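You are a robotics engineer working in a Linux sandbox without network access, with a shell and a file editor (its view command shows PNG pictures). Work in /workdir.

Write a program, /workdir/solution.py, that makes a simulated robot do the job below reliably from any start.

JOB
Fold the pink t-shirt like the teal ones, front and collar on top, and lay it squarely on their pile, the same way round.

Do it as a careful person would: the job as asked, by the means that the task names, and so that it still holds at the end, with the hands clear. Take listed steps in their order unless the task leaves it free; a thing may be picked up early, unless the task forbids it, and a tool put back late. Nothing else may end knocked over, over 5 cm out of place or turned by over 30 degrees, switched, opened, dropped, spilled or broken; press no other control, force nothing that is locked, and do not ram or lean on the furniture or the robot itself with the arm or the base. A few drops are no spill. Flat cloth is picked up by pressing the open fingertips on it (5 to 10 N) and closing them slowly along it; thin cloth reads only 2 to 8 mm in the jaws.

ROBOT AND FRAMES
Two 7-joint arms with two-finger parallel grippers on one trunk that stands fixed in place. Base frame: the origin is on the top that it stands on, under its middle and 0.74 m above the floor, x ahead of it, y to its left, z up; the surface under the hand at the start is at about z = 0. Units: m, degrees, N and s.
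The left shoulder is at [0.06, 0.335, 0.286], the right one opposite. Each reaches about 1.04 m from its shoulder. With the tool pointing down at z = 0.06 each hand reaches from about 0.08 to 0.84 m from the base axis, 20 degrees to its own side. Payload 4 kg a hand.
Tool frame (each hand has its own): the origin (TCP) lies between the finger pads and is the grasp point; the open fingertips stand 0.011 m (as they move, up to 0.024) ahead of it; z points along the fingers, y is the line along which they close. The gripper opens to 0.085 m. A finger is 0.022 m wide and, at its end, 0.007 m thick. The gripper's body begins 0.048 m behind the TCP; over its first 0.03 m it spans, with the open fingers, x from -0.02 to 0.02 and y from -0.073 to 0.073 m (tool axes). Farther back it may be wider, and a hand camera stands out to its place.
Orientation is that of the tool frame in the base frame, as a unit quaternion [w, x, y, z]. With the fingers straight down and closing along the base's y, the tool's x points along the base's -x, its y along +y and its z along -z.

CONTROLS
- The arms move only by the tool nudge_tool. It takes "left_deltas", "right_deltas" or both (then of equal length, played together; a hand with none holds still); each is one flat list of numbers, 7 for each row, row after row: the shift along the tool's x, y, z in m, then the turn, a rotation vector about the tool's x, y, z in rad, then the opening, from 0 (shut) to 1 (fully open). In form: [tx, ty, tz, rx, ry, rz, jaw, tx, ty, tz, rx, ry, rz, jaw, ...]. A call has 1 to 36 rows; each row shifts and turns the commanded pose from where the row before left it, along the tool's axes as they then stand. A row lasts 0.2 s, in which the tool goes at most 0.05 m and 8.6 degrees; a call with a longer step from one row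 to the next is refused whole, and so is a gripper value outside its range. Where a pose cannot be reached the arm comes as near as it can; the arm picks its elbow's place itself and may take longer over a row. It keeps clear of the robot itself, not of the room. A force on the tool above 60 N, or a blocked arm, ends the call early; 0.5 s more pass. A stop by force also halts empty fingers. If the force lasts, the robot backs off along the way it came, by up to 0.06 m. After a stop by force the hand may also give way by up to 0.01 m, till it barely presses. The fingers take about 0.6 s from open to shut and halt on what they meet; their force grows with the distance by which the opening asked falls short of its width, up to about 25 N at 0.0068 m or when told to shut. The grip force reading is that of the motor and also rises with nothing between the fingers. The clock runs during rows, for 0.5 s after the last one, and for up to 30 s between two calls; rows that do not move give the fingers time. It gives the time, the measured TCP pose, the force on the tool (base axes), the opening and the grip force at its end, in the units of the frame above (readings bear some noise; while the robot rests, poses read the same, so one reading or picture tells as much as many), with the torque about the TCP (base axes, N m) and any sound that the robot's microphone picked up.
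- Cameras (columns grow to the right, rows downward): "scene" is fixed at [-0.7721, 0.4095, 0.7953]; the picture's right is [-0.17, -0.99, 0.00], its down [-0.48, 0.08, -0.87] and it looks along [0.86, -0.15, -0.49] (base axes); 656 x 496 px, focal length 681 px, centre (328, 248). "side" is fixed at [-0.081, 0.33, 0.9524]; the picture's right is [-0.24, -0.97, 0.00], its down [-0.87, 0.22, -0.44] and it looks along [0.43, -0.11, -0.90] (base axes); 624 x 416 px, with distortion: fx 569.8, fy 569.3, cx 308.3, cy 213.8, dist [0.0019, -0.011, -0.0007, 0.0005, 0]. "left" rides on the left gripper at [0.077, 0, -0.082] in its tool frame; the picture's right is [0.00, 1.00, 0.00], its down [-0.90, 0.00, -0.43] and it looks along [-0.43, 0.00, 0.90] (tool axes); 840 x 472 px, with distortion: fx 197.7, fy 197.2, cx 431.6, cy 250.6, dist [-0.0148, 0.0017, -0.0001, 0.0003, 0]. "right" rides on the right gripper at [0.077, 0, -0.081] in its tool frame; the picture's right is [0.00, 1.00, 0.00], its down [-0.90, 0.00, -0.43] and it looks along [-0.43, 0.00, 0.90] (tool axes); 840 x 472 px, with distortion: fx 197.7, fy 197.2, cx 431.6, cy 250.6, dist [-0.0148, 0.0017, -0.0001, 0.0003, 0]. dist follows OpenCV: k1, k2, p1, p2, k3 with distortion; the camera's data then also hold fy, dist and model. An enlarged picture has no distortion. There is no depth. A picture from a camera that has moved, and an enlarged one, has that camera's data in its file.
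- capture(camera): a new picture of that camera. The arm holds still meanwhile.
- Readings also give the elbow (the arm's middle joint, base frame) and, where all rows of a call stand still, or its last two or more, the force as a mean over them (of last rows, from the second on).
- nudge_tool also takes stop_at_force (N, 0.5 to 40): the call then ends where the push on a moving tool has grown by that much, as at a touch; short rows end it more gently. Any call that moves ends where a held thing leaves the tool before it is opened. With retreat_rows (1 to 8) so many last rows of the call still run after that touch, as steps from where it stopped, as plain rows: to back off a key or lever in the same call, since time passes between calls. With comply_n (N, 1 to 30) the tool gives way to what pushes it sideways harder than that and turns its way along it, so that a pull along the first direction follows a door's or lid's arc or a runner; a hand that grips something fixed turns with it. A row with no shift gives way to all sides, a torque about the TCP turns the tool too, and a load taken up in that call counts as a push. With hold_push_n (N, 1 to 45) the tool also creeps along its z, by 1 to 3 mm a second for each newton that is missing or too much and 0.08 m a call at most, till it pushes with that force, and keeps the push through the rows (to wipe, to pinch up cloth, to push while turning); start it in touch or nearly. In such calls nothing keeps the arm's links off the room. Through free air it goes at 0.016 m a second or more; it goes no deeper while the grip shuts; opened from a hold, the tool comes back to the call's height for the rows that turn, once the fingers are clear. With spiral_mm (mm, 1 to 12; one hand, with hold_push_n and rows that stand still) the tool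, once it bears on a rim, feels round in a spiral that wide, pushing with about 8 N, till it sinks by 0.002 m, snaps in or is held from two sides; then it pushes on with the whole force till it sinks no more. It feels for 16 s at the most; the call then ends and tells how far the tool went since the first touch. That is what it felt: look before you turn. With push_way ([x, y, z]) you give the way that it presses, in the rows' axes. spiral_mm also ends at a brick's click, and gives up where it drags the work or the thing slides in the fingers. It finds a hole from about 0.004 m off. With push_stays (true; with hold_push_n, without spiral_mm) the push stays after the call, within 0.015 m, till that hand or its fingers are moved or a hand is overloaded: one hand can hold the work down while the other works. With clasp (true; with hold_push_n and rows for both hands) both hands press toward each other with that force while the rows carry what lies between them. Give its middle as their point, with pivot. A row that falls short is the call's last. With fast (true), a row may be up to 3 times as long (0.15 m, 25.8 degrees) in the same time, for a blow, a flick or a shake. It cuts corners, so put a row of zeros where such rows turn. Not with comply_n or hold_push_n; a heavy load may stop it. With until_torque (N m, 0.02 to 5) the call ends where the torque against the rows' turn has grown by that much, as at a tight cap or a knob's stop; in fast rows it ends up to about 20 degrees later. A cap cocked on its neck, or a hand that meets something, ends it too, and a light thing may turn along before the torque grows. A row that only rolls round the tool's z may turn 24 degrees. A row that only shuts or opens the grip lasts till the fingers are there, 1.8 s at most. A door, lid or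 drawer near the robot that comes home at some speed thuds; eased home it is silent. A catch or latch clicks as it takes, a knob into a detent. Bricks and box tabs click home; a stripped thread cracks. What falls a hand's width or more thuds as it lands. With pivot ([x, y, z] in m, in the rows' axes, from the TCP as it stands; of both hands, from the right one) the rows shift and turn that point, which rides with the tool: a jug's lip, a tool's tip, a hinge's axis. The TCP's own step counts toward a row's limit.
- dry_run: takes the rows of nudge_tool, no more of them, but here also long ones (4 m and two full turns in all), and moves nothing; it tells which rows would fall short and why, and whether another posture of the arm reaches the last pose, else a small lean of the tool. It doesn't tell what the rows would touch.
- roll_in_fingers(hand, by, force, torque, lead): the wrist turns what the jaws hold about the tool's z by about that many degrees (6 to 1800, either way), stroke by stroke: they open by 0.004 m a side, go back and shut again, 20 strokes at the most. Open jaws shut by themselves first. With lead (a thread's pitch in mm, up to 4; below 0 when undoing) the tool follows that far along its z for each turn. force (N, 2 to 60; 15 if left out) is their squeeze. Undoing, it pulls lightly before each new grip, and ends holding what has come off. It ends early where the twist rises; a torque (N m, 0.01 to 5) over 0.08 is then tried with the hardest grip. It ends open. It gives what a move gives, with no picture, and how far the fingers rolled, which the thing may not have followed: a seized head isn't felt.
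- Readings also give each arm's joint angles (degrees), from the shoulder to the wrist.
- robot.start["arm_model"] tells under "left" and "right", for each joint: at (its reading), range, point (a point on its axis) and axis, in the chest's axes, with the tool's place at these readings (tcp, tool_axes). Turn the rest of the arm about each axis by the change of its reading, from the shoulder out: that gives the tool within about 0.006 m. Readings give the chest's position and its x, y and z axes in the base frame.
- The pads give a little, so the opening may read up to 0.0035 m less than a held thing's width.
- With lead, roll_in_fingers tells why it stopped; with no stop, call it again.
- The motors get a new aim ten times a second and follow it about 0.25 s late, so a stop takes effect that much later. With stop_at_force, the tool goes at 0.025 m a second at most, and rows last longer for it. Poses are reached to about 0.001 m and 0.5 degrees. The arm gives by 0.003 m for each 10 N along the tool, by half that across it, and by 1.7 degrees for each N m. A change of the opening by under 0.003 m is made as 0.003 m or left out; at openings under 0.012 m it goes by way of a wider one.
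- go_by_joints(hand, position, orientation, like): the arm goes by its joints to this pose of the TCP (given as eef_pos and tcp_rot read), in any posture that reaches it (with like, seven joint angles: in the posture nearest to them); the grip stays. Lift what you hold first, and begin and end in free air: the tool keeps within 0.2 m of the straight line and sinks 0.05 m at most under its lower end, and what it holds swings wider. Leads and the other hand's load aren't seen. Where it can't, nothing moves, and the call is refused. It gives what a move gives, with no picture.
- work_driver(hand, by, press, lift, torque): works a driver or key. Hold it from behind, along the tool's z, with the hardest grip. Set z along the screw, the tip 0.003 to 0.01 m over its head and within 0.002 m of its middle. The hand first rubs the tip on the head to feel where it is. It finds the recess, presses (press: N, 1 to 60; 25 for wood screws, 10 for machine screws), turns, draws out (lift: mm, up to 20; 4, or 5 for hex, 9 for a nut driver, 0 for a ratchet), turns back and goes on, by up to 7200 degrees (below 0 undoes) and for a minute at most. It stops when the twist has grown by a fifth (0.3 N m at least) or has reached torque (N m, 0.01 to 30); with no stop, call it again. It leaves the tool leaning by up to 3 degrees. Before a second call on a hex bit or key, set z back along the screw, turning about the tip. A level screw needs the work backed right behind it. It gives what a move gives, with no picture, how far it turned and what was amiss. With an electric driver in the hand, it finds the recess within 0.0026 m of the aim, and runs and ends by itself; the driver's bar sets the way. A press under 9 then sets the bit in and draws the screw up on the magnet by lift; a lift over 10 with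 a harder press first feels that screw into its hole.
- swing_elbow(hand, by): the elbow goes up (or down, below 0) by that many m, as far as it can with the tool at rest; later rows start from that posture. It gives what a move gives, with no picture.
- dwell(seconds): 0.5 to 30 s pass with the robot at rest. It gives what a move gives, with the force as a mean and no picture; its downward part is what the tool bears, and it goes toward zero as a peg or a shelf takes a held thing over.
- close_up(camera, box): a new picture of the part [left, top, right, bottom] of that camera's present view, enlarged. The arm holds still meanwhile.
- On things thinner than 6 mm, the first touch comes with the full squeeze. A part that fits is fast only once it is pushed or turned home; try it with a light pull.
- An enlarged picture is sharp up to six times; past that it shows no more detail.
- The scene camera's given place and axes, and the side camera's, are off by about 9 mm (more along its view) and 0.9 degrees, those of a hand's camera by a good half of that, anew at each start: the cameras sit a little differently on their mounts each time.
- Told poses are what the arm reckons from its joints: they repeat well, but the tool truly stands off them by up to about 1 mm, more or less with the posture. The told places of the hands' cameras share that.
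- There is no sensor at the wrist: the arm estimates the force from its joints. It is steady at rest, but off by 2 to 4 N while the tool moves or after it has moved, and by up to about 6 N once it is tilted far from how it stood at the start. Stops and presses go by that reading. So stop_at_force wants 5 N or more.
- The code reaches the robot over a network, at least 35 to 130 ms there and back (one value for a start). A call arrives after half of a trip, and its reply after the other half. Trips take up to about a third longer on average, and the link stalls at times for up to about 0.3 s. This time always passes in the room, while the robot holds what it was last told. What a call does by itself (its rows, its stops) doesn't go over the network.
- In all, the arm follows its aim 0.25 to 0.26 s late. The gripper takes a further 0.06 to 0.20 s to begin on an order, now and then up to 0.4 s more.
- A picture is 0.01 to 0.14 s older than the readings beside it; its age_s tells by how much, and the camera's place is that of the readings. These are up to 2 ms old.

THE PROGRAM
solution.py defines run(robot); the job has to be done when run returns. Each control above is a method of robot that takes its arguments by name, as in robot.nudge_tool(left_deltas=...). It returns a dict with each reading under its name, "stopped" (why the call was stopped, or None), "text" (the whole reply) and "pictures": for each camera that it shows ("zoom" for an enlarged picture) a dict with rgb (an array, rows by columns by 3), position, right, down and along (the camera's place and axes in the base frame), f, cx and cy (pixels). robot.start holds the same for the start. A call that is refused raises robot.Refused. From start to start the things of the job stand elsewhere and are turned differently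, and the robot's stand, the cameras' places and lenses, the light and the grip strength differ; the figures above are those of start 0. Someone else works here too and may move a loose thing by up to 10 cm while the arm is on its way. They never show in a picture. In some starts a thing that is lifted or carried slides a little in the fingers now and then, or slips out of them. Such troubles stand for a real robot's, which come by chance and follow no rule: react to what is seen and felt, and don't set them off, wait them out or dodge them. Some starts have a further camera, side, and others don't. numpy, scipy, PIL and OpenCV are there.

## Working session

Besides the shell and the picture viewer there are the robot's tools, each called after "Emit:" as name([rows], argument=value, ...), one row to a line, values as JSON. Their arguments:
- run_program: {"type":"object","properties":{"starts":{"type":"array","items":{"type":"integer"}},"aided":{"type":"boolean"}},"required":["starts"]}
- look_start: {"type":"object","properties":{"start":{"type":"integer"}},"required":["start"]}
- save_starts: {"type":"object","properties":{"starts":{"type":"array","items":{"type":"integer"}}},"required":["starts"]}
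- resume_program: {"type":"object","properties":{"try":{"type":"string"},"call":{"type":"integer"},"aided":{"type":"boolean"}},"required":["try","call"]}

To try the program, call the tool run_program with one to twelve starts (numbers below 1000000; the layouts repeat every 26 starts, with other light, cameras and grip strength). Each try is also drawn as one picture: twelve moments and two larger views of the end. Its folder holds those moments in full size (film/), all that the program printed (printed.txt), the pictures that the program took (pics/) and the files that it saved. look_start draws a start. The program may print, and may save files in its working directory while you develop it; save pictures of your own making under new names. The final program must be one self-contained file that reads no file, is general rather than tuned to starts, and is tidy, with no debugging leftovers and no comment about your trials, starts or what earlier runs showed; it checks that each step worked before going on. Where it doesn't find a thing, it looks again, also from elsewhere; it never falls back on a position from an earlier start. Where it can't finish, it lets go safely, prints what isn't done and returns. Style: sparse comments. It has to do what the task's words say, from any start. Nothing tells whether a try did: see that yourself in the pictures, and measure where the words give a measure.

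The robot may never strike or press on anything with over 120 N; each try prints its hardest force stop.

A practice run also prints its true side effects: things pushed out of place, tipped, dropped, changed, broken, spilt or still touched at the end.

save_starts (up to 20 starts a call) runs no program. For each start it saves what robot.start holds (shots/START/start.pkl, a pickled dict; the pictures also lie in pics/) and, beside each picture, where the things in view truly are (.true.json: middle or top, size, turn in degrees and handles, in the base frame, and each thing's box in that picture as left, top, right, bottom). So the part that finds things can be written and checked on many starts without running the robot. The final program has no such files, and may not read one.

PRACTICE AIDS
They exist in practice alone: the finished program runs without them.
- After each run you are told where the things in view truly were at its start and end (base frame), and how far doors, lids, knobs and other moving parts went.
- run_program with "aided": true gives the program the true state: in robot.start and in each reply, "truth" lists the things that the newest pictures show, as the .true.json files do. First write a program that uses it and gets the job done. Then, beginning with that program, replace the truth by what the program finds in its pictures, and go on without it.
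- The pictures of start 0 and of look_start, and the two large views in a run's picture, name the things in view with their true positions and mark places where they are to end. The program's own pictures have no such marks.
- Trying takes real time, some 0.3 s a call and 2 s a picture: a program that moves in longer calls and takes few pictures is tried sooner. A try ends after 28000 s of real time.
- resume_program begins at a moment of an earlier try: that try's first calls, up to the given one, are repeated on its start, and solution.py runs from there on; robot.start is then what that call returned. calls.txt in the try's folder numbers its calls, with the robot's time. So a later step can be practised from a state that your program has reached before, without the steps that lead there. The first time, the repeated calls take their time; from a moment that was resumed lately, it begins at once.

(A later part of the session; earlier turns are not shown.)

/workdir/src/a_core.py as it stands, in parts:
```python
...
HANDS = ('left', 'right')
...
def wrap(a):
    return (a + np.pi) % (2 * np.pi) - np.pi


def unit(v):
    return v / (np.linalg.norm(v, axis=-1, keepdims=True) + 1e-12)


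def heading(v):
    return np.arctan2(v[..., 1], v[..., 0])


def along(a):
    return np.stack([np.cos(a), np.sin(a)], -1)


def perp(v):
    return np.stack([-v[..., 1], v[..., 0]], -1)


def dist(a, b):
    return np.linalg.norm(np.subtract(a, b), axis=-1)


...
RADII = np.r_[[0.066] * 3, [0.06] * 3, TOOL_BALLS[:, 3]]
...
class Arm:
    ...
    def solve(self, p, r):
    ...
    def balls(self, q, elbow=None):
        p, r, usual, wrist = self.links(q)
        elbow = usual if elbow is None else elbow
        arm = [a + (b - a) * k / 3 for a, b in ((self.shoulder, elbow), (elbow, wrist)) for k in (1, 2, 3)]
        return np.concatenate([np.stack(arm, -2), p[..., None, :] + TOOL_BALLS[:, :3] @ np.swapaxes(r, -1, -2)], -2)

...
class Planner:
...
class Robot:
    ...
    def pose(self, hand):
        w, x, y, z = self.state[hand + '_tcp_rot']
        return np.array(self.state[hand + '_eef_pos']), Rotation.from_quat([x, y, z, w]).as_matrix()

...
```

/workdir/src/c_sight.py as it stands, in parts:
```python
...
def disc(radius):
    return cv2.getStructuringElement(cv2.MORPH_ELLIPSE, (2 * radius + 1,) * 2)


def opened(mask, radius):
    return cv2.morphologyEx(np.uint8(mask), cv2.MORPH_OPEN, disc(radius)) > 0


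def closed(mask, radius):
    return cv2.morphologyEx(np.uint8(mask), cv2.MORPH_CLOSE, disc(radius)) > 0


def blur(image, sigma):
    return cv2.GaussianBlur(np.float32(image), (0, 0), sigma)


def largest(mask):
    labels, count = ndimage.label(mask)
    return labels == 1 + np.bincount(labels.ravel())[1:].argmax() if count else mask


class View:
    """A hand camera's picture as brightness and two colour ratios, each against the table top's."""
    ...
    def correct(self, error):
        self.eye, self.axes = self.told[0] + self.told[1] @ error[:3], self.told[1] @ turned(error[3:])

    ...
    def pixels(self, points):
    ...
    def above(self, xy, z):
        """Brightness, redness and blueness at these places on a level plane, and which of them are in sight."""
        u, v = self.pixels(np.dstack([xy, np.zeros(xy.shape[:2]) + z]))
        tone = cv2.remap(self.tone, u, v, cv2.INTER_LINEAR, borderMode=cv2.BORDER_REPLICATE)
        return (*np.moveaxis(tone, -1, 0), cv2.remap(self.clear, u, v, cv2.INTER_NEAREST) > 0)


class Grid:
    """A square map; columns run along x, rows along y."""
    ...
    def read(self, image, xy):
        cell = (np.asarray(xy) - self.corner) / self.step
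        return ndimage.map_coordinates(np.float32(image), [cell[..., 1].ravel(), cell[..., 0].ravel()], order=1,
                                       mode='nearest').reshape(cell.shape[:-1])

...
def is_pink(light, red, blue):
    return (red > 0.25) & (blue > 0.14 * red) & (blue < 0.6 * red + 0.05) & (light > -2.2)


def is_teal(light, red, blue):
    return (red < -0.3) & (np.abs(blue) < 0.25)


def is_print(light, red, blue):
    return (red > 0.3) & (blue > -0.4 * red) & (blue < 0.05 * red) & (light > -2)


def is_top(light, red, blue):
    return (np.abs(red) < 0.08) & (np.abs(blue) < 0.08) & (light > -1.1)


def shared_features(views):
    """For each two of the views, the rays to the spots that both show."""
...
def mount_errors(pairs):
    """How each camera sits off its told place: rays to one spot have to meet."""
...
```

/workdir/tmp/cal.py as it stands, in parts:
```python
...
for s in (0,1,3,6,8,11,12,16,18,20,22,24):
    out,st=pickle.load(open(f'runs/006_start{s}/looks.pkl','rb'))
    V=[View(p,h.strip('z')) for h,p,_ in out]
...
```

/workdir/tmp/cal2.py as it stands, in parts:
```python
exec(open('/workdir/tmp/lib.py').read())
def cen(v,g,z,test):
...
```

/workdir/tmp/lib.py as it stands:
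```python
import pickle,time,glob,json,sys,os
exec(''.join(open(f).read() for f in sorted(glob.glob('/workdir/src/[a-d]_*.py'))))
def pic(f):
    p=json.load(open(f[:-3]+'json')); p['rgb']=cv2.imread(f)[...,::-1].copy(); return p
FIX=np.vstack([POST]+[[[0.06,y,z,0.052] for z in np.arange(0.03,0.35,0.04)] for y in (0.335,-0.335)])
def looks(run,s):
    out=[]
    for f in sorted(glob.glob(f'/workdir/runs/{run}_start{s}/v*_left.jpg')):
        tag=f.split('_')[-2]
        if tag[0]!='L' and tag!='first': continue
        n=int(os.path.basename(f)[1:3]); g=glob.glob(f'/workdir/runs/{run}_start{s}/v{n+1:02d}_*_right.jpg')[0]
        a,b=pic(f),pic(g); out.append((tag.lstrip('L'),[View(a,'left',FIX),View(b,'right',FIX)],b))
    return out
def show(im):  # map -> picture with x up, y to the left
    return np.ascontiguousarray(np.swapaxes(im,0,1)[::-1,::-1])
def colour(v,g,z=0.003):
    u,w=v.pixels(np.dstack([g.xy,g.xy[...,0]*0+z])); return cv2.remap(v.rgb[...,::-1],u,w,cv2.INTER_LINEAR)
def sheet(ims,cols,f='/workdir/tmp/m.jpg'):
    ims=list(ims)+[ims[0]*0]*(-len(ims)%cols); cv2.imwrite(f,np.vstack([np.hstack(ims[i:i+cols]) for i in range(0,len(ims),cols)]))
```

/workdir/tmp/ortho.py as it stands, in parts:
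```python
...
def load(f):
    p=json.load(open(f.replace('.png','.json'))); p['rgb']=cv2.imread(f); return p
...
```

```bash
cd /workdir; cat >> src/c_sight.py <<'E'


# ---------------------------------------------------------------- the table and the pile

def place(points, pose):
    """From a garment's own axes (across, toward its collar) to the table."""
    pose, points = np.asarray(pose), np.asarray(points)
    ahead = along(pose[..., None, 2])
    flat = points.reshape(-1, 2)
    return (pose[..., None, :2] - flat[:, :1] * perp(ahead) + flat[:, 1:] * ahead).reshape(pose.shape[:-1] + points.shape)


def local(points, pose):
    ahead, offset = along(pose[2]), np.asarray(points)[..., :2] - pose[:2]
    return np.stack([offset @ -perp(ahead), offset @ ahead], -1)


def votes(views, grid, z, test):
    """In what share of the views each cell passes the test, and in how many it is seen."""
    yes = seen = 0
    for view in views:
        *tone, clear = view.above(grid.xy, z)
        yes, seen = yes + (test(*tone) & clear), seen + clear
    return yes / np.maximum(seen, 1), seen


def find_table(views):
    """The four edges of the top as (outward normal, offset), and those of them that have a wall behind."""
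    grid = Grid((0.2, 0), 1.0, 0.004)

    def bare(light, red, blue):
        crack = light < cv2.morphologyEx(light, cv2.MORPH_CLOSE, disc(3)) - 0.22
        cloth = cv2.dilate(np.uint8(is_pink(light, red, blue) | is_teal(light, red, blue)), disc(4)) > 0
        return is_top(light, red, blue) & ~crack | cloth

    share, seen = votes(views, grid, 0, bare)
    on, off = share > 0.6, (share <= 0.6) & (seen > 0)
    solid = opened(on, 4)
    rim = grid.xy[off & (cv2.dilate(np.uint8(solid), disc(1)) > 0)]
    seed = np.array([0.15, 0])

    def support(angle):
        normal = along(angle)
        points = rim[grid.read(solid, rim - 0.02 * normal) > 0.5]
        counts = np.histogram(points @ normal - seed @ normal, np.arange(0.1, 1.1, grid.step))[0]
        return np.convolve(counts, [1, 1, 1], 'same') * grid.step

    angle = max(np.radians(np.arange(0, 90, 0.5)), key=lambda a: sum(support(a + k * np.pi / 2).max() for k in range(4)))
    floor = votes(views, grid, 0, lambda light, red, blue: blue < -0.3)[0] > 0.5
    edges = []
    for k in range(4):
        normal, lengths = along(angle + k * np.pi / 2), support(angle + k * np.pi / 2)
        first = np.argmax(lengths >= min(0.2, lengths.max()))
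        edges.append((normal, seed @ normal + 0.1 + grid.step * (first + lengths[first:first + 4].argmax())))
    beyond = [grid.xy @ normal - offset for normal, offset in edges]
    walls = []
    for k, edge in enumerate(edges):
        band = (beyond[k] > 0.04) & (beyond[k] < 0.3) & (beyond[k - 1] < 0) & (beyond[(k + 1) % 4] < 0) & (seen > 0)
        if band.sum() < 200 or floor[band].mean() < 0.1 and on[band].mean() < 0.5:
            walls.append(edge)
    return edges, walls
E
cat > tmp/t_table.py <<'E'
exec(open('/workdir/tmp/lib.py').read())
ims=[]; masks=[]
def sets():
    for s in (0,1,3,6,8,11,12,16,18,20,22,24):
        out,st=pickle.load(open(f'runs/006_start{s}/looks.pkl','rb')); P=Planner(st)
        V=[]
        for h,p,state in out:
            B=[FIX]
            for a in HANDS:
                w,x,y,z=state[a+'_tcp_rot']; q=P.arm[a].solve(np.array(state[a+'_eef_pos']),Rotation.from_quat([x,y,z,w]).as_matrix())
                b=np.c_[P.arm[a].balls(q,np.array(state[a+'_elbow'])),RADII*1.25]; B.append(b[:6] if a==h.strip('z') else b)
            V.append(View(p,h.strip('z'),np.vstack(B)))
        yield s,V[:4],V
    for s in (2,4,5,7,13,14,17,19):
        L=looks('011',s); yield s,L[0][1]+L[1][1],None
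for s,V,_ in sets():
    e=mount_errors(shared_features(V))
    for v in V: v.correct(e[v.hand])
    t=time.time(); edges,walls=find_table(V[:2]); t=time.time()-t
    print(s,round(t,1),[(round(np.degrees(heading(n))),round(o,3)) for n,o in edges],'wall',[round(np.degrees(heading(n))) for n,o in walls],round(edges[0][1]+edges[2][1],3),round(edges[1][1]+edges[3][1],3))
    g=Grid((0.2,0),0.9,0.0045); im=sum(np.float32(colour(v,g,0))*v.above(g.xy,0)[3][...,None] for v in V[:2])/np.maximum(sum(v.above(g.xy,0)[3]*1 for v in V[:2]),1)[...,None]
    im=np.uint8(im)
    for n,o in edges: im[abs(g.xy@n-o)<0.003]=(0,0,255) if any(n is w[0] for w in walls) else (0,255,0)
    im=show(im); cv2.putText(im,str(s),(3,14),0,.5,(0,255,255)); ims.append(im[50:-50])
sheet(ims,5)
E
python3 tmp/t_table.py
```

```text
0 0.1 [(0, np.float64(0.55)), (90, np.float64(0.555)), (-180, np.float64(0.066)), (-89, np.float64(0.493))] wall [-89] 0.616 1.048
1 0.1 [(0, np.float64(0.478)), (90, np.float64(0.655)), (-180, np.float64(0.146)), (-89, np.float64(0.405))] wall [90] 0.624 1.06
3 0.1 [(90, np.float64(0.437)), (180, np.float64(0.102)), (-90, np.float64(0.619)), (0, np.float64(0.518))] wall [90] 1.056 0.62
6 0.1 [(89, np.float64(0.431)), (179, np.float64(0.098)), (-91, np.float64(0.597)), (-1, np.float64(0.522))] wall [89] 1.028 0.62
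8 0.1 [(0, np.float64(0.478)), (90, np.float64(0.496)), (180, np.float64(0.122)), (-90, np.float64(0.532))] wall [90] 0.6 1.028
11 0.1 [(45, np.float64(0.79)), (135, np.float64(0.25)), (-135, np.float64(0.294)), (-45, np.float64(0.366))] wall [45] 1.084 0.616
12 0.1 [(0, np.float64(0.538)), (90, np.float64(0.451)), (-180, np.float64(0.074)), (-89, np.float64(0.589))] wall [-89] 0.612 1.04
16 0.1 [(0, np.float64(0.522)), (90, np.float64(0.544)), (180, np.float64(0.098)), (-90, np.float64(0.512))] wall [90] 0.62 1.056
18 0.1 [(0, np.float64(0.546)), (90, np.float64(0.551)), (-180, np.float64(0.058)), (-89, np.float64(0.477))] wall [-89] 0.604 1.028
20 0.1 [(0, np.float64(0.542)), (90, np.float64(0.564)), (180, np.float64(0.078)), (-90, np.float64(0.484))] wall [-90] 0.62 1.048
22 0.1 [(90, np.float64(0.409)), (180, np.float64(0.09)), (-90, np.float64(0.619)), (0, np.float64(0.526))] wall [90] 1.028 0.616
24 0.1 [(0, np.float64(0.522)), (90, np.float64(0.652)), (180, np.float64(0.094)), (-90, np.float64(0.404))] wall [90] 0.616 1.056
2 0.1 [(0, np.float64(0.518)), (90, np.float64(0.623)), (-180, np.float64(0.09)), (-89, np.float64(0.409))] wall [90] 0.608 1.032
4 0.1 [(0, np.float64(0.522)), (90, np.float64(0.632)), (180, np.float64(0.098)), (-90, np.float64(0.412))] wall [90] 0.62 1.044
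5 0.1 [(0, np.float64(0.522)), (90, np.float64(0.636)), (180, np.float64(0.09)), (-90, np.float64(0.404))] wall [90] 0.612 1.04
7 0.1 [(0, np.float64(0.53)), (90, np.float64(0.652)), (180, np.float64(0.102)), (-90, np.float64(0.412))] wall [90] 0.632 1.064
13 0.1 [(0, np.float64(0.522)), (90, np.float64(0.643)), (-180, np.float64(0.098)), (-89, np.float64(0.413))] wall [90] 0.62 1.056
14 0.1 [(0, np.float64(0.522)), (90, np.float64(0.644)), (180, np.float64(0.102)), (-90, np.float64(0.408))] wall [90] 0.624 1.052
17 0.1 [(0, np.float64(0.526)), (90, np.float64(0.644)), (180, np.float64(0.102)), (-90, np.float64(0.404))] wall [90] 0.628 1.048
19 0.1 [(0, np.float64(0.526)), (90, np.float64(0.628)), (180, np.float64(0.098)), (-90, np.float64(0.408))] wall [90] 0.624 1.036
```

View /workdir/tmp/m.jpg

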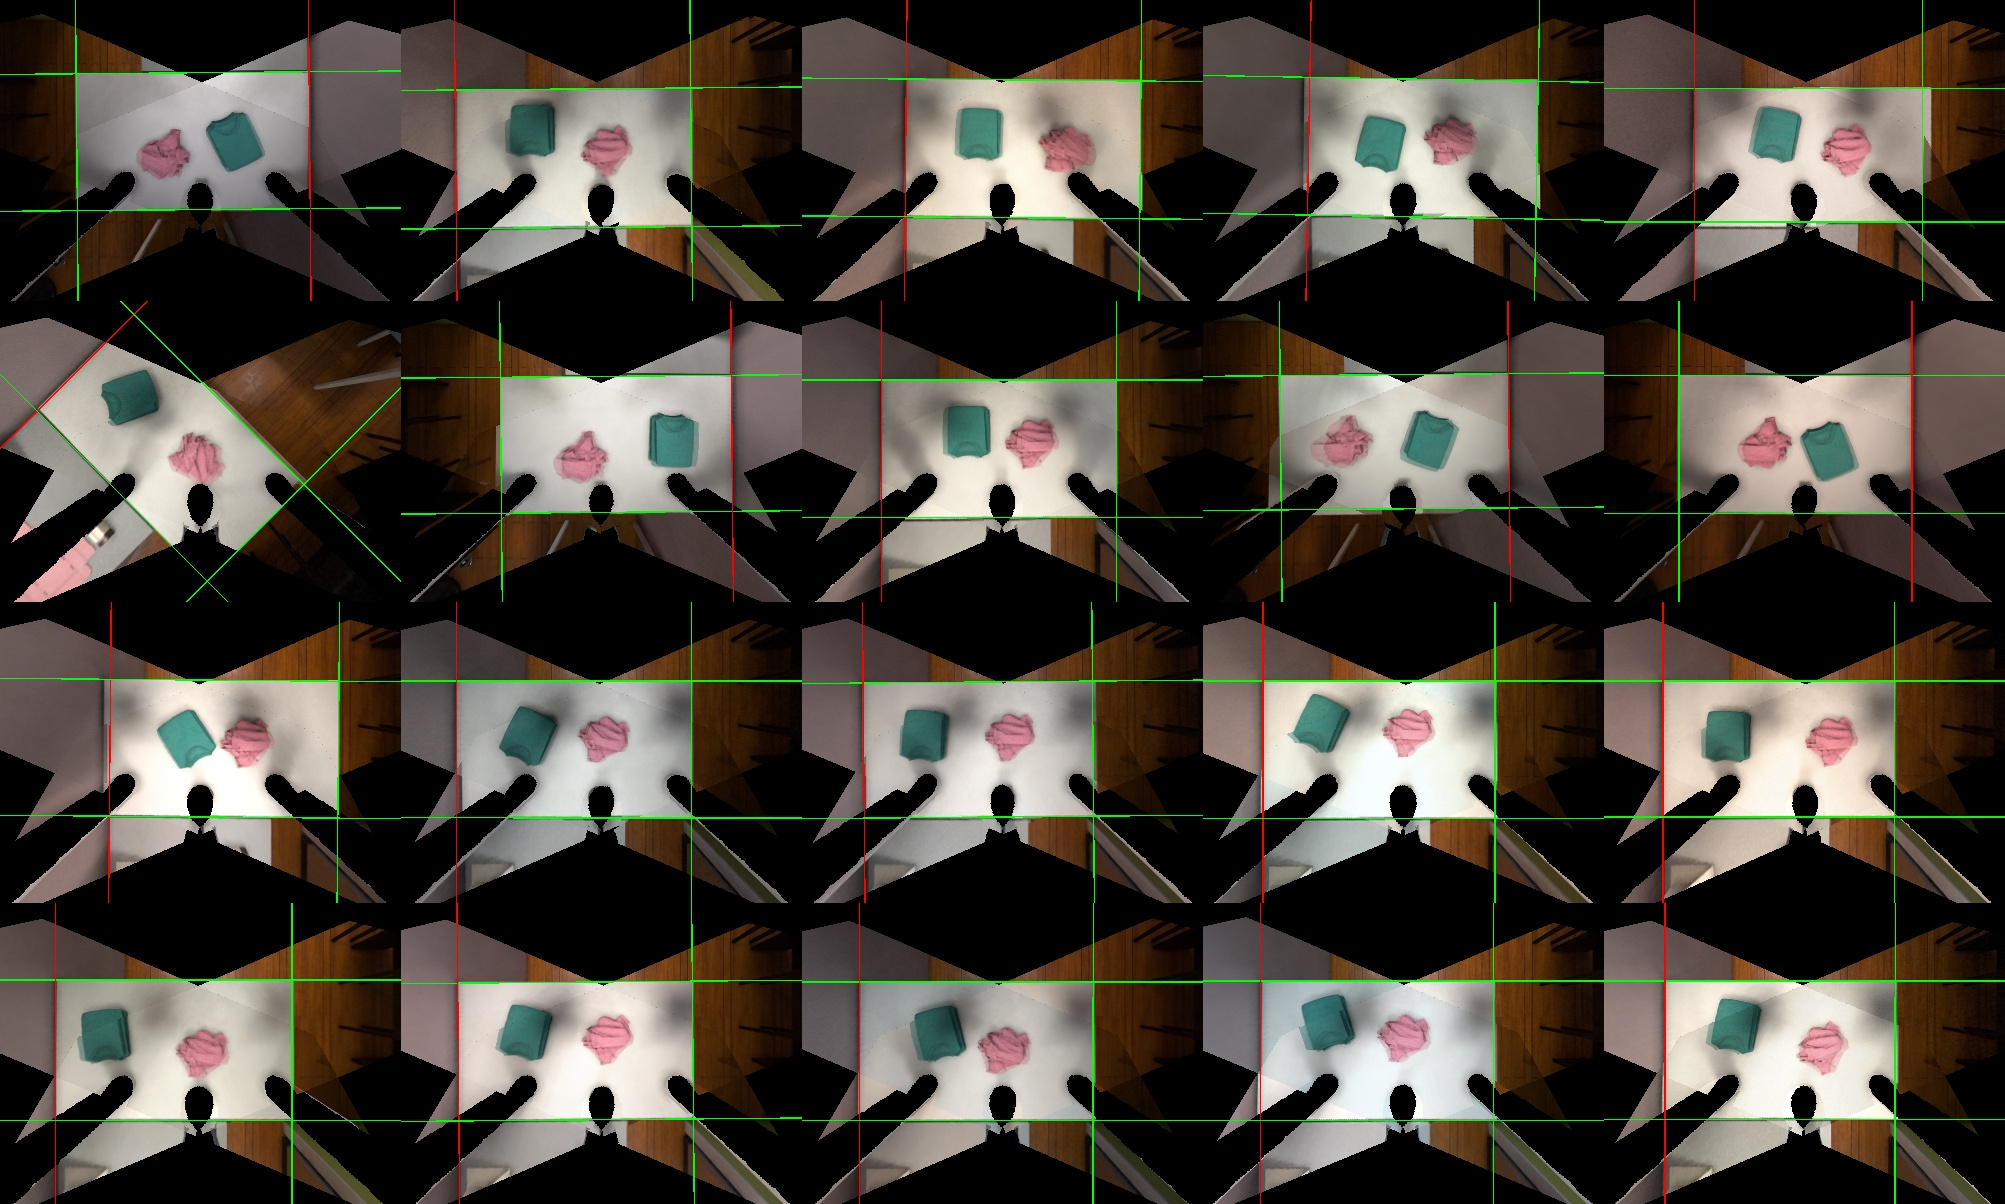

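```bash
cd /workdir; grep -n "blocked" runs/011_start1/log.txt | cut -c1-420; grep -n -i "blocked\|outside" runs/011_start1/calls.txt | cut -c1-400 | head; cat > tmp/t_pile.py <<'E'
exec(open('/workdir/tmp/lib.py').read())
ims=[]
for s in (1,14,19):
    L=looks('011',s); e=mount_errors(sum([shared_features(l[1]) for l in L[2:]],shared_features(L[0][1]+L[1][1])))
    tag,V,p=L[-1]; g=Grid((0,0),0.15,0.0008); pose=np.array(p['pile'])
    for v in V:
        v.correct(e[v.hand]); xy=place(g.xy,pose); u,w=v.pixels(np.dstack([xy,xy[...,0]*0+0.036])); im=cv2.remap(v.rgb[...,::-1],u,w,1)
        for a in np.arange(-.14,.15,.02):
            for b in np.arange(-.14,.15,.02): im[int(round((a+.15)/.0008)),int(round((b+.15)/.0008))]=(0,255,255)
        im=im[::-1].copy(); cv2.putText(im,str(local(v.eye,pose).round(2)),(3,14),0,.5,(0,255,255)); ims.append(im)
sheet(ims,3)
E
python3 tmp/t_pile.py; python3 -c "
import json,glob
for t in json.load(open(glob.glob('/workdir/shots/1/pics/*left*.true.json')[0])): print(t)"
```

```text
6:[41.2|382] taut | o [6.0, 3.1] tip [[0.151, -0.466, 0.433], [0.423, -0.459, 0.432]] F [[0, -3, 2], [0, -2, -1]] q3 [10.2, -2.1] stopped in row 12 (left hand): the arm was blocked (arm near the other arm); the commanded pose is now the measured one
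50:[242.6|1899] z laid | o [0.0, 0.0] tip [[0.244, 0.37, 0.068], [0.24, 0.224, 0.063]] F [[0, -2, 0], [0, -2, -1]] q3 [106.1, -1.4] stopped in row 10 (left hand): the arm was blocked (upper arm on something outside); the commanded pose is now the measured one
time_s
things
```

View /workdir/tmp/m.jpg

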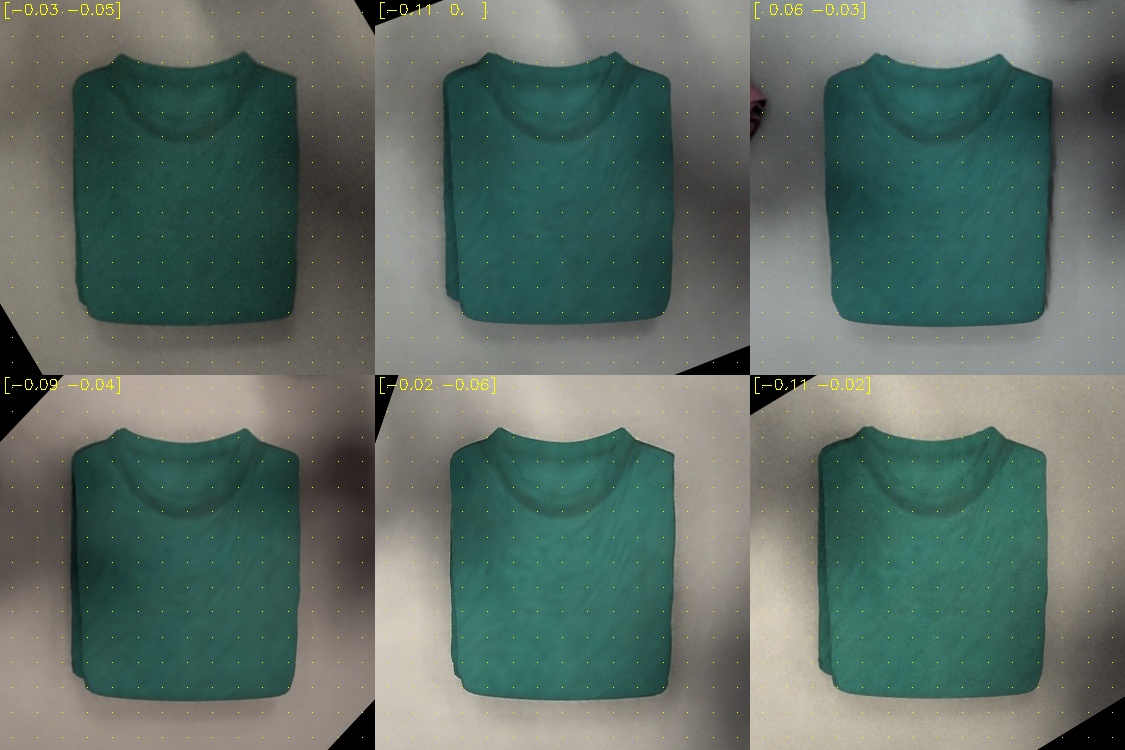

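```bash
cd /workdir; cat >> src/c_sight.py <<'E'


def mirrored(half):
    half = np.array(half, float)
    return np.vstack([half, half[-2:0:-1] * [-1, 1]])


def outline(polygon, spacing):
    """Evenly spaced points round a polygon that runs anticlockwise, their outward normals and their sides' numbers."""
    points, normals, sides = [], [], []
    for k, (a, b) in enumerate(zip(polygon, np.roll(polygon, -1, 0))):
        count = max(1, round(dist(a, b) / spacing))
        points += [a + (b - a) * (i + 0.5) / count for i in range(count)]
        normals += [-perp(unit(b - a))] * count
        sides += [min(k, len(polygon) - 1 - k)] * count
    return np.array(points), np.array(normals), np.array(sides)


# Patterns, from the middle of the bottom edge round the right side to the neck.
FOLDED = mirrored([[0, -0.11], [0.082, -0.106], [0.09, -0.01], [0.09, 0.086], [0.062, 0.096], [0.05, 0.107], [0.025, 0.097], [0, 0.095]])
SHIRT = mirrored([[0, -0.212], [0.158, -0.212], [0.158, 0.032], [0.195, 0.021], [0.24, 0.095], [0.125, 0.172], [0.06, 0.198],
                  [0.047, 0.212], [0.025, 0.202], [0, 0.2]])
HEM, SEAM, UNDERARM, CUFF, SLEEVE, SHOULDER, COLLAR = range(7)
PILE_TOP = 0.042


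def find_pile(views, edges):
    """The pose of the top teal shirt and by how much its outline misses the pattern."""
    grid = Grid((0.25, 0), 0.8, 0.003)
    share, seen = votes(views, grid, PILE_TOP - 0.006, is_teal)
    mask = largest(opened((share > 0.9) & (margin(edges, grid.xy) > -0.03), 2))
    if mask.sum() * grid.step ** 2 < 0.015:
        return None, 1.0
    depth, points = grid.depth(ndimage.binary_fill_holes(mask)), outline(FOLDED, 0.006)[0]
    known = grid.depth(seen > 0) > 0.008
    centre, _, turn = cv2.minAreaRect(np.float32(grid.xy[mask]))

    def misses(pose):
        spots = place(points, pose)
        return np.where(grid.read(known, spots) > 0.5, grid.read(depth, spots), 0.002)

    fits = [optimize.least_squares(misses, [*centre, np.radians(turn + 90 * k)], loss='soft_l1', f_scale=0.004, diff_step=None,
                                   x_scale=[1, 1, 10]) for k in range(4)]
    best = min(fits, key=lambda fit: fit.cost)
    return best.x, np.sqrt(np.mean(best.fun ** 2)), sorted(f.cost for f in fits)


def margin(edges, xy):
    return np.min([offset - xy @ normal for normal, offset in edges], 0)


# ---------------------------------------------------------------- the shirt

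def shirt_mask(views, grid, z):
    """The cells that every view shows as shirt, and those of them that show its print."""
    hits, marks, seen = 0, 0, 0
    for view in views:
        light, red, blue, clear = view.above(grid.xy, z)
        pink, brown = opened(is_pink(light, red, blue), 1), opened(is_print(light, red, blue), 2)
        cream = opened((blue < -0.06) & (red < 0.16) & (light > -0.8), 2) & (grid.depth(brown) > -0.06)
        hits = hits + (ndimage.binary_fill_holes(closed(pink | brown | cream, 1)) & clear)
        marks, seen = marks + (brown & clear), seen + clear
    return (hits == seen) & (seen > 0), (marks == seen) & (seen > 0), seen


class Cloth:
    """The shirt from above: its outline, the stitching along it and the height of its surface."""

    def __init__(self, views, centre, edges, floor=0.0, reach=0.36):
        self.views, self.floor, self.grid = views, floor, Grid(centre, reach, 0.002)
        grid = self.grid
        mask, marks, seen = shirt_mask(views, grid, floor + 0.004)
        self.mask = largest(opened(mask & (margin(edges, grid.xy) > -0.06), 1))
        self.area = self.mask.sum() * grid.step ** 2
        self.found = self.area > 0.004
        if not self.found:
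            return
        self.cells = grid.xy[self.mask]
        self.centre = self.cells.mean(0)
        self.print = grid.xy[marks & self.mask]
        self.depth = grid.depth(self.mask)
        contour = max(cv2.findContours(np.uint8(self.mask), cv2.RETR_EXTERNAL, cv2.CHAIN_APPROX_NONE)[0], key=len)[::-1, 0]
        path = ndimage.gaussian_filter1d(grid.corner + contour * grid.step, 1.5, axis=0, mode='wrap')
        length = np.r_[0, np.cumsum(dist(path[1:], path[:-1]))]
        self.rim = np.stack([np.interp(np.arange(0, length[-1], 0.004), length, path[:, k]) for k in (0, 1)], -1)
        self.normals = -perp(unit(np.roll(self.rim, -3, 0) - np.roll(self.rim, 3, 0)))
        self.hidden = grid.read(np.pad(seen[1:-1, 1:-1] == 0, 1, constant_values=True), self.rim + 0.006 * self.normals) > 0.2
        self.stitched = self.stitching()

    def stitching(self):
        """How clearly a dark line runs along the rim, a finger's width inside it."""
        inward, aside = np.arange(0.003, 0.0235, 0.001), np.arange(-0.012, 0.0125, 0.002)
        xy = self.rim[:, None, None] - inward[:, None, None] * self.normals[:, None, None] + aside[:, None] * perp(self.normals)[:, None, None]
        total = count = 0
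        for view in self.views:
            light, _, _, clear = view.above(xy.reshape(len(xy), -1, 2), self.floor + 0.004)
            profile = light.reshape(xy.shape[:-1]).mean(-1)
            dip = np.minimum(profile[:, :-8], profile[:, 8:]) - profile[:, 4:-4]
            total, count = total + dip.max(1) * clear.all(1), count + clear.all(1)
        return total / np.maximum(count, 1)

    def heights(self):
        """The height at which the two views' textures agree best, for each cell."""
        levels, scores = self.floor + np.arange(-0.008, 0.085, 0.004), []
        for z in levels:
            a, b = (blur(x, 0.5) - blur(x, 2.5) for x in (view.above(self.grid.xy, z)[0] for view in self.views[:2]))
            a, b = (x / np.sqrt(blur(x * x, 3) + 1e-4) for x in (a, b))
            scores.append(blur(a * b * self.mask, 4))
        return levels[np.argmax(scores, 0)] - self.floor
E
cat > tmp/t_cloth.py <<'E'
exec(open('/workdir/tmp/lib.py').read())
def prep(run,s):
    L=looks(run,s); pairs=shared_features(L[0][1]+L[1][1]); out=[]
    for k,(tag,V,p) in enumerate(L):
        if k>1: pairs+=shared_features(V)
        e=mount_errors(pairs)
        for v in V: v.correct(e[v.hand])
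        if k==0: edges,walls=find_table(V); pile=find_pile(V,edges); print(s,((pile[0]-p['pile'])*1000).round()[:2],round(np.degrees(wrap(pile[0][2]-p['pile'][2])),1),round(pile[1],4),np.round(np.array(pile[2])*1e4,1))
        else: out.append((s,tag,V,p,edges))
    return out
if __name__=='__main__':
    D=sum([prep('011',s) for s in (1,2,4,5,7,13,14,17,19,21,23,24)],[])
    pickle.dump(D,open('tmp/D011.pkl','wb'))
    ims=[]; seen=set()
    for s,tag,V,p,edges in D:
        if s in seen: continue
        seen.add(s); c=Cloth(V,p['pink']['centre'],edges,reach=0.17); t=time.time(); h=c.heights(); t=time.time()-t
        im=colour(V[0],c.grid,0.02); hm=cv2.applyColorMap(np.uint8(np.clip((h+0.008)/0.09*255,0,255)),cv2.COLORMAP_TURBO); hm[~c.mask]=0
        for q,st in zip(c.rim,c.stitched): cv2.circle(im,tuple(np.int32((q-c.grid.corner)/0.002).tolist()),0,(255,0,0) if st<0.05 else (0,255,255))
        ims.append(cv2.resize(np.hstack([show(im),show(hm)]),None,fx=1.5,fy=1.5))
    print(t); sheet(ims,3)
E
python3 tmp/t_cloth.py
```

```text
1 [ 0. -4.] 1.7 0.0027 [ 3.6  4.2 42.  42.1]
2 [ 10. -14.] -178.2 0.0044 [ 8.3  9.7 44.6 45.1]
4 [ 3. -8.] -0.5 0.0024 [ 3.   5.1 38.6 38.8]
5 [ 3. -4.] 0.6 0.0027 [ 3.6  5.2 39.4 39.5]
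7 [ 5. -2.] 0.1 0.0046 [ 8.7 11.  35.5 35.6]
13 [-0. -2.] 0.3 0.0023 [ 2.6  4.7 39.5 39.6]
14 [ 0. -4.] -0.7 0.0023 [ 2.6  5.5 39.4 39.7]
17 [ 2. -5.] 0.1 0.0026 [ 3.5  5.9 39.1 39.1]
19 [ 5. -9.] -0.1 0.002 [ 2.1  5.2 40.5 40.6]
21 [ 4. -3.] 0.4 0.0038 [ 6.6  7.7 38.2 38.3]
23 [ 3. -7.] -0.5 0.0031 [ 4.3  6.8 37.8 38. ]
24 [ 2. -4.] 0.3 0.0027 [ 3.8  5.2 40.8 41.1]
0.06456327438354492
```

View /workdir/tmp/m.jpg

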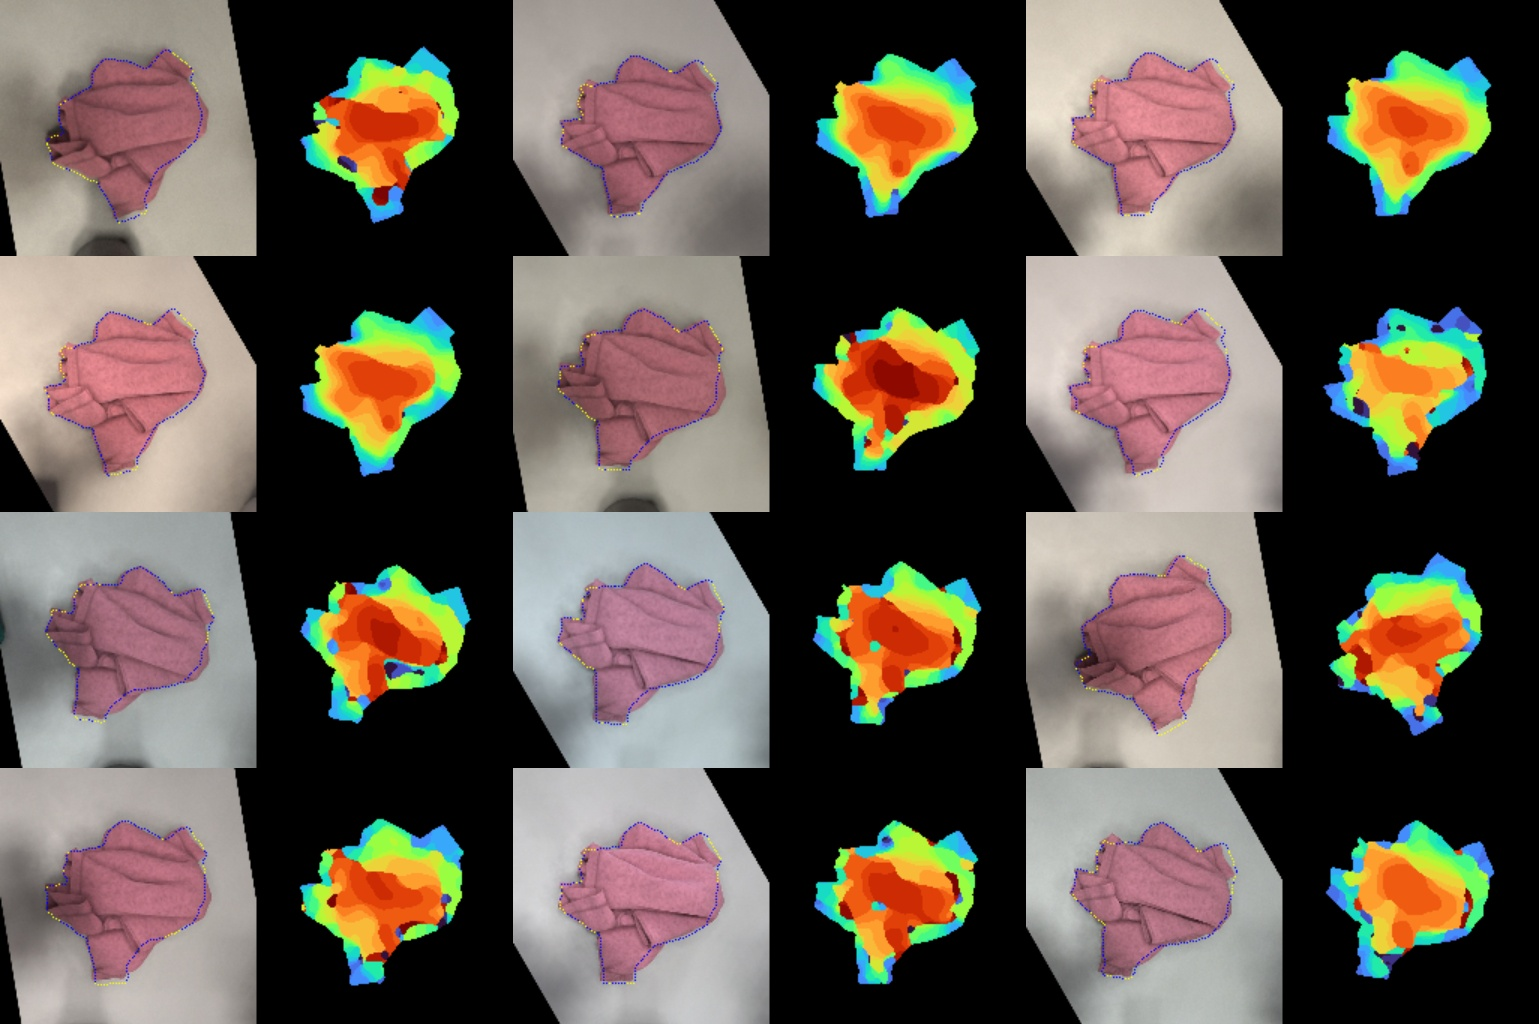

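```bash
cd /workdir; cat >> src/c_sight.py <<'E'


class Fit:
    """The shirt's pattern laid over the outline, with some shear and stretch; `seen` marks where the two agree."""
    points, normals, parts = outline(SHIRT, 0.012)
    weights = np.where((parts > SEAM) & (parts < SHOULDER), 0.4, 1.0) * np.where(parts >= COLLAR, 1.5, 1)

    def __init__(self, cloth, pose):
        self.cloth, self.x = cloth, np.r_[pose, 0, 0, 0]
        for reach in (0.025, 0.018, 0.012, 0.01):
            near, seen = self.match(reach)
            target, normal, points = cloth.rim[near[seen]], cloth.normals[near[seen]], self.points[seen]
            weight = self.weights[seen, None] / 0.012
            prior = np.diag(1 / np.array([0.05, 0.05, 0.3, 0.1, 0.04, 0.03]))
            slopes = np.stack([((self.place(points, self.x + 1e-4 * e) - self.place(points)) * normal).sum(1) / 1e-4 for e in np.eye(6)], 1)
            misses = ((target - self.place(points)) * normal).sum(1, keepdims=True)
            step = np.linalg.lstsq(np.vstack([slopes * weight, prior]), np.r_[(misses * weight)[:, 0], 0, 0, 0, -prior[3:, 3:] @ self.x[3:]], rcond=None)
            self.x = self.x + step[0]
        self.near, self.seen = self.match(0.011)
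        self.stitched = self.seen & (cloth.stitched[self.near] > 0.025)
        inside = cloth.grid.draw(self.place(SHIRT))
        self.stray = (cloth.mask & (cloth.grid.depth(inside) < -0.012)).sum() * cloth.grid.step ** 2
        self.cover = (cloth.mask & inside).sum() / max(inside.sum(), 1)
        worth = self.weights * np.where(self.parts == HEM, np.where(self.stitched, 1.6, 0.2), 1) \
            * np.where((self.parts == SEAM) & self.stitched, 0.3, 1)
        self.score = 0.012 * worth[self.seen].sum() - 18 * self.stray
        self.pose = self.x[:3]

    def place(self, points, x=None):
        x = self.x if x is None else x
        return place(np.asarray(points) @ [[1 + x[4], x[3] / 2], [x[3] / 2, 1 + x[5]]], x[:3])

    def match(self, reach):
        spots = self.place(self.points)
        agree = place(self.normals, [0, 0, self.x[2]]) @ self.cloth.normals.T
        apart = dist(spots[:, None], self.cloth.rim) + (agree < 0.86) + self.cloth.hidden
        return apart.argmin(1), apart.min(1) < reach

    def share(self, flags, part, side=0, near=None, reach=0.05):
        """How much of a part of the pattern, on one side or near a point, is flagged."""
        chosen = (self.parts == part) & (self.points[:, 0] * side >= 0)
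        if near is not None:
            chosen &= dist(self.points, near) < reach
        return flags[chosen].mean()

    @classmethod
    def best(cls, cloth):
        rim, normals, stitched = cloth.rim[::2], cloth.normals[::2], cloth.stitched[::2] > 0.025
        worth = cls.weights[:, None] * np.where(cls.parts[:, None] == HEM, np.where(stitched, 1.6, 0.2), 1)
        grid, peaks = Grid(cloth.centre, 0.2, 0.008), []
        bins = [grid.corner[k] + grid.step * (np.arange(len(grid.xy) + 1) - 0.5) for k in (1, 0)]
        for angle in np.radians(np.arange(0, 360, 4)):
            i, j = np.nonzero(place(cls.normals, [0, 0, angle]) @ normals.T > 0.93)
            centres = rim[j] - place(cls.points, [0, 0, angle])[i]
            tally = blur(np.histogram2d(centres[:, 1], centres[:, 0], bins, weights=worth[i, j])[0], 1)
            peaks.append((tally.max(), np.r_[grid.xy.reshape(-1, 2)[tally.argmax()], angle]))
        peaks.sort(key=lambda peak: -peak[0])
        return max((cls(cloth, pose) for _, pose in peaks[:24]), key=lambda fit: fit.score)
E
cat > tmp/t_fit.py <<'E'
exec(open('/workdir/tmp/lib.py').read())
def draw(c,f,label,pts=()):
    im=colour(c.views[1],c.grid,c.floor+0.004); px=lambda q:tuple(np.int32((q-c.grid.corner)/0.002).tolist())
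    for q,st in zip(c.rim,c.stitched):
        if st>0.025: cv2.circle(im,px(q),1,(0,255,255))
    if f:
        for q,s in zip(f.place(f.points),f.seen): cv2.circle(im,px(q),1,(0,255,0) if s else (255,0,0),-1)
    for q in pts: cv2.circle(im,px(q),5,(255,255,255),2)
    im=show(im)[25:-25,25:-25].copy()
    for k,l in enumerate(label.split('|')): cv2.putText(im,l,(2,12+13*k),0,.42,(0,0,0),3); cv2.putText(im,l,(2,12+13*k),0,.42,(0,255,255))
    return im
if __name__=='__main__':
    import re
    D=[]
    for s in (1,2,4,5,7,13,14,17,19,21,23,24):
        L=looks('011',s); pairs=shared_features(L[0][1]+L[1][1])
        for k,(tag,V,p) in enumerate(L):
            if k>1: pairs+=shared_features(V)
            e=mount_errors(pairs)
            for v in V: v.correct(e[v.hand])
            if k==0: edges,walls=find_table(V)
            elif k>1 and not re.match('fold|z',tag): D.append((s,tag,V,p,edges))
    pickle.dump(D,open('tmp/D011.pkl','wb')); ims=[]
    for s,tag,V,p,edges in D:
        c=Cloth(V,p['pink']['centre'],edges)
        if not c.found: continue
        t=time.time(); f=Fit.best(c); t=time.time()-t
        ims.append(draw(c,f,f'{s} {tag} sc{f.score:.2f} cov{f.cover:.2f} st{f.stray*1e4:.0f}|{(f.x[3:]*100).round()}'))
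    print(t); sheet(ims,6)
E
python3 tmp/t_fit.py
```

```text
0.1694800853729248
```

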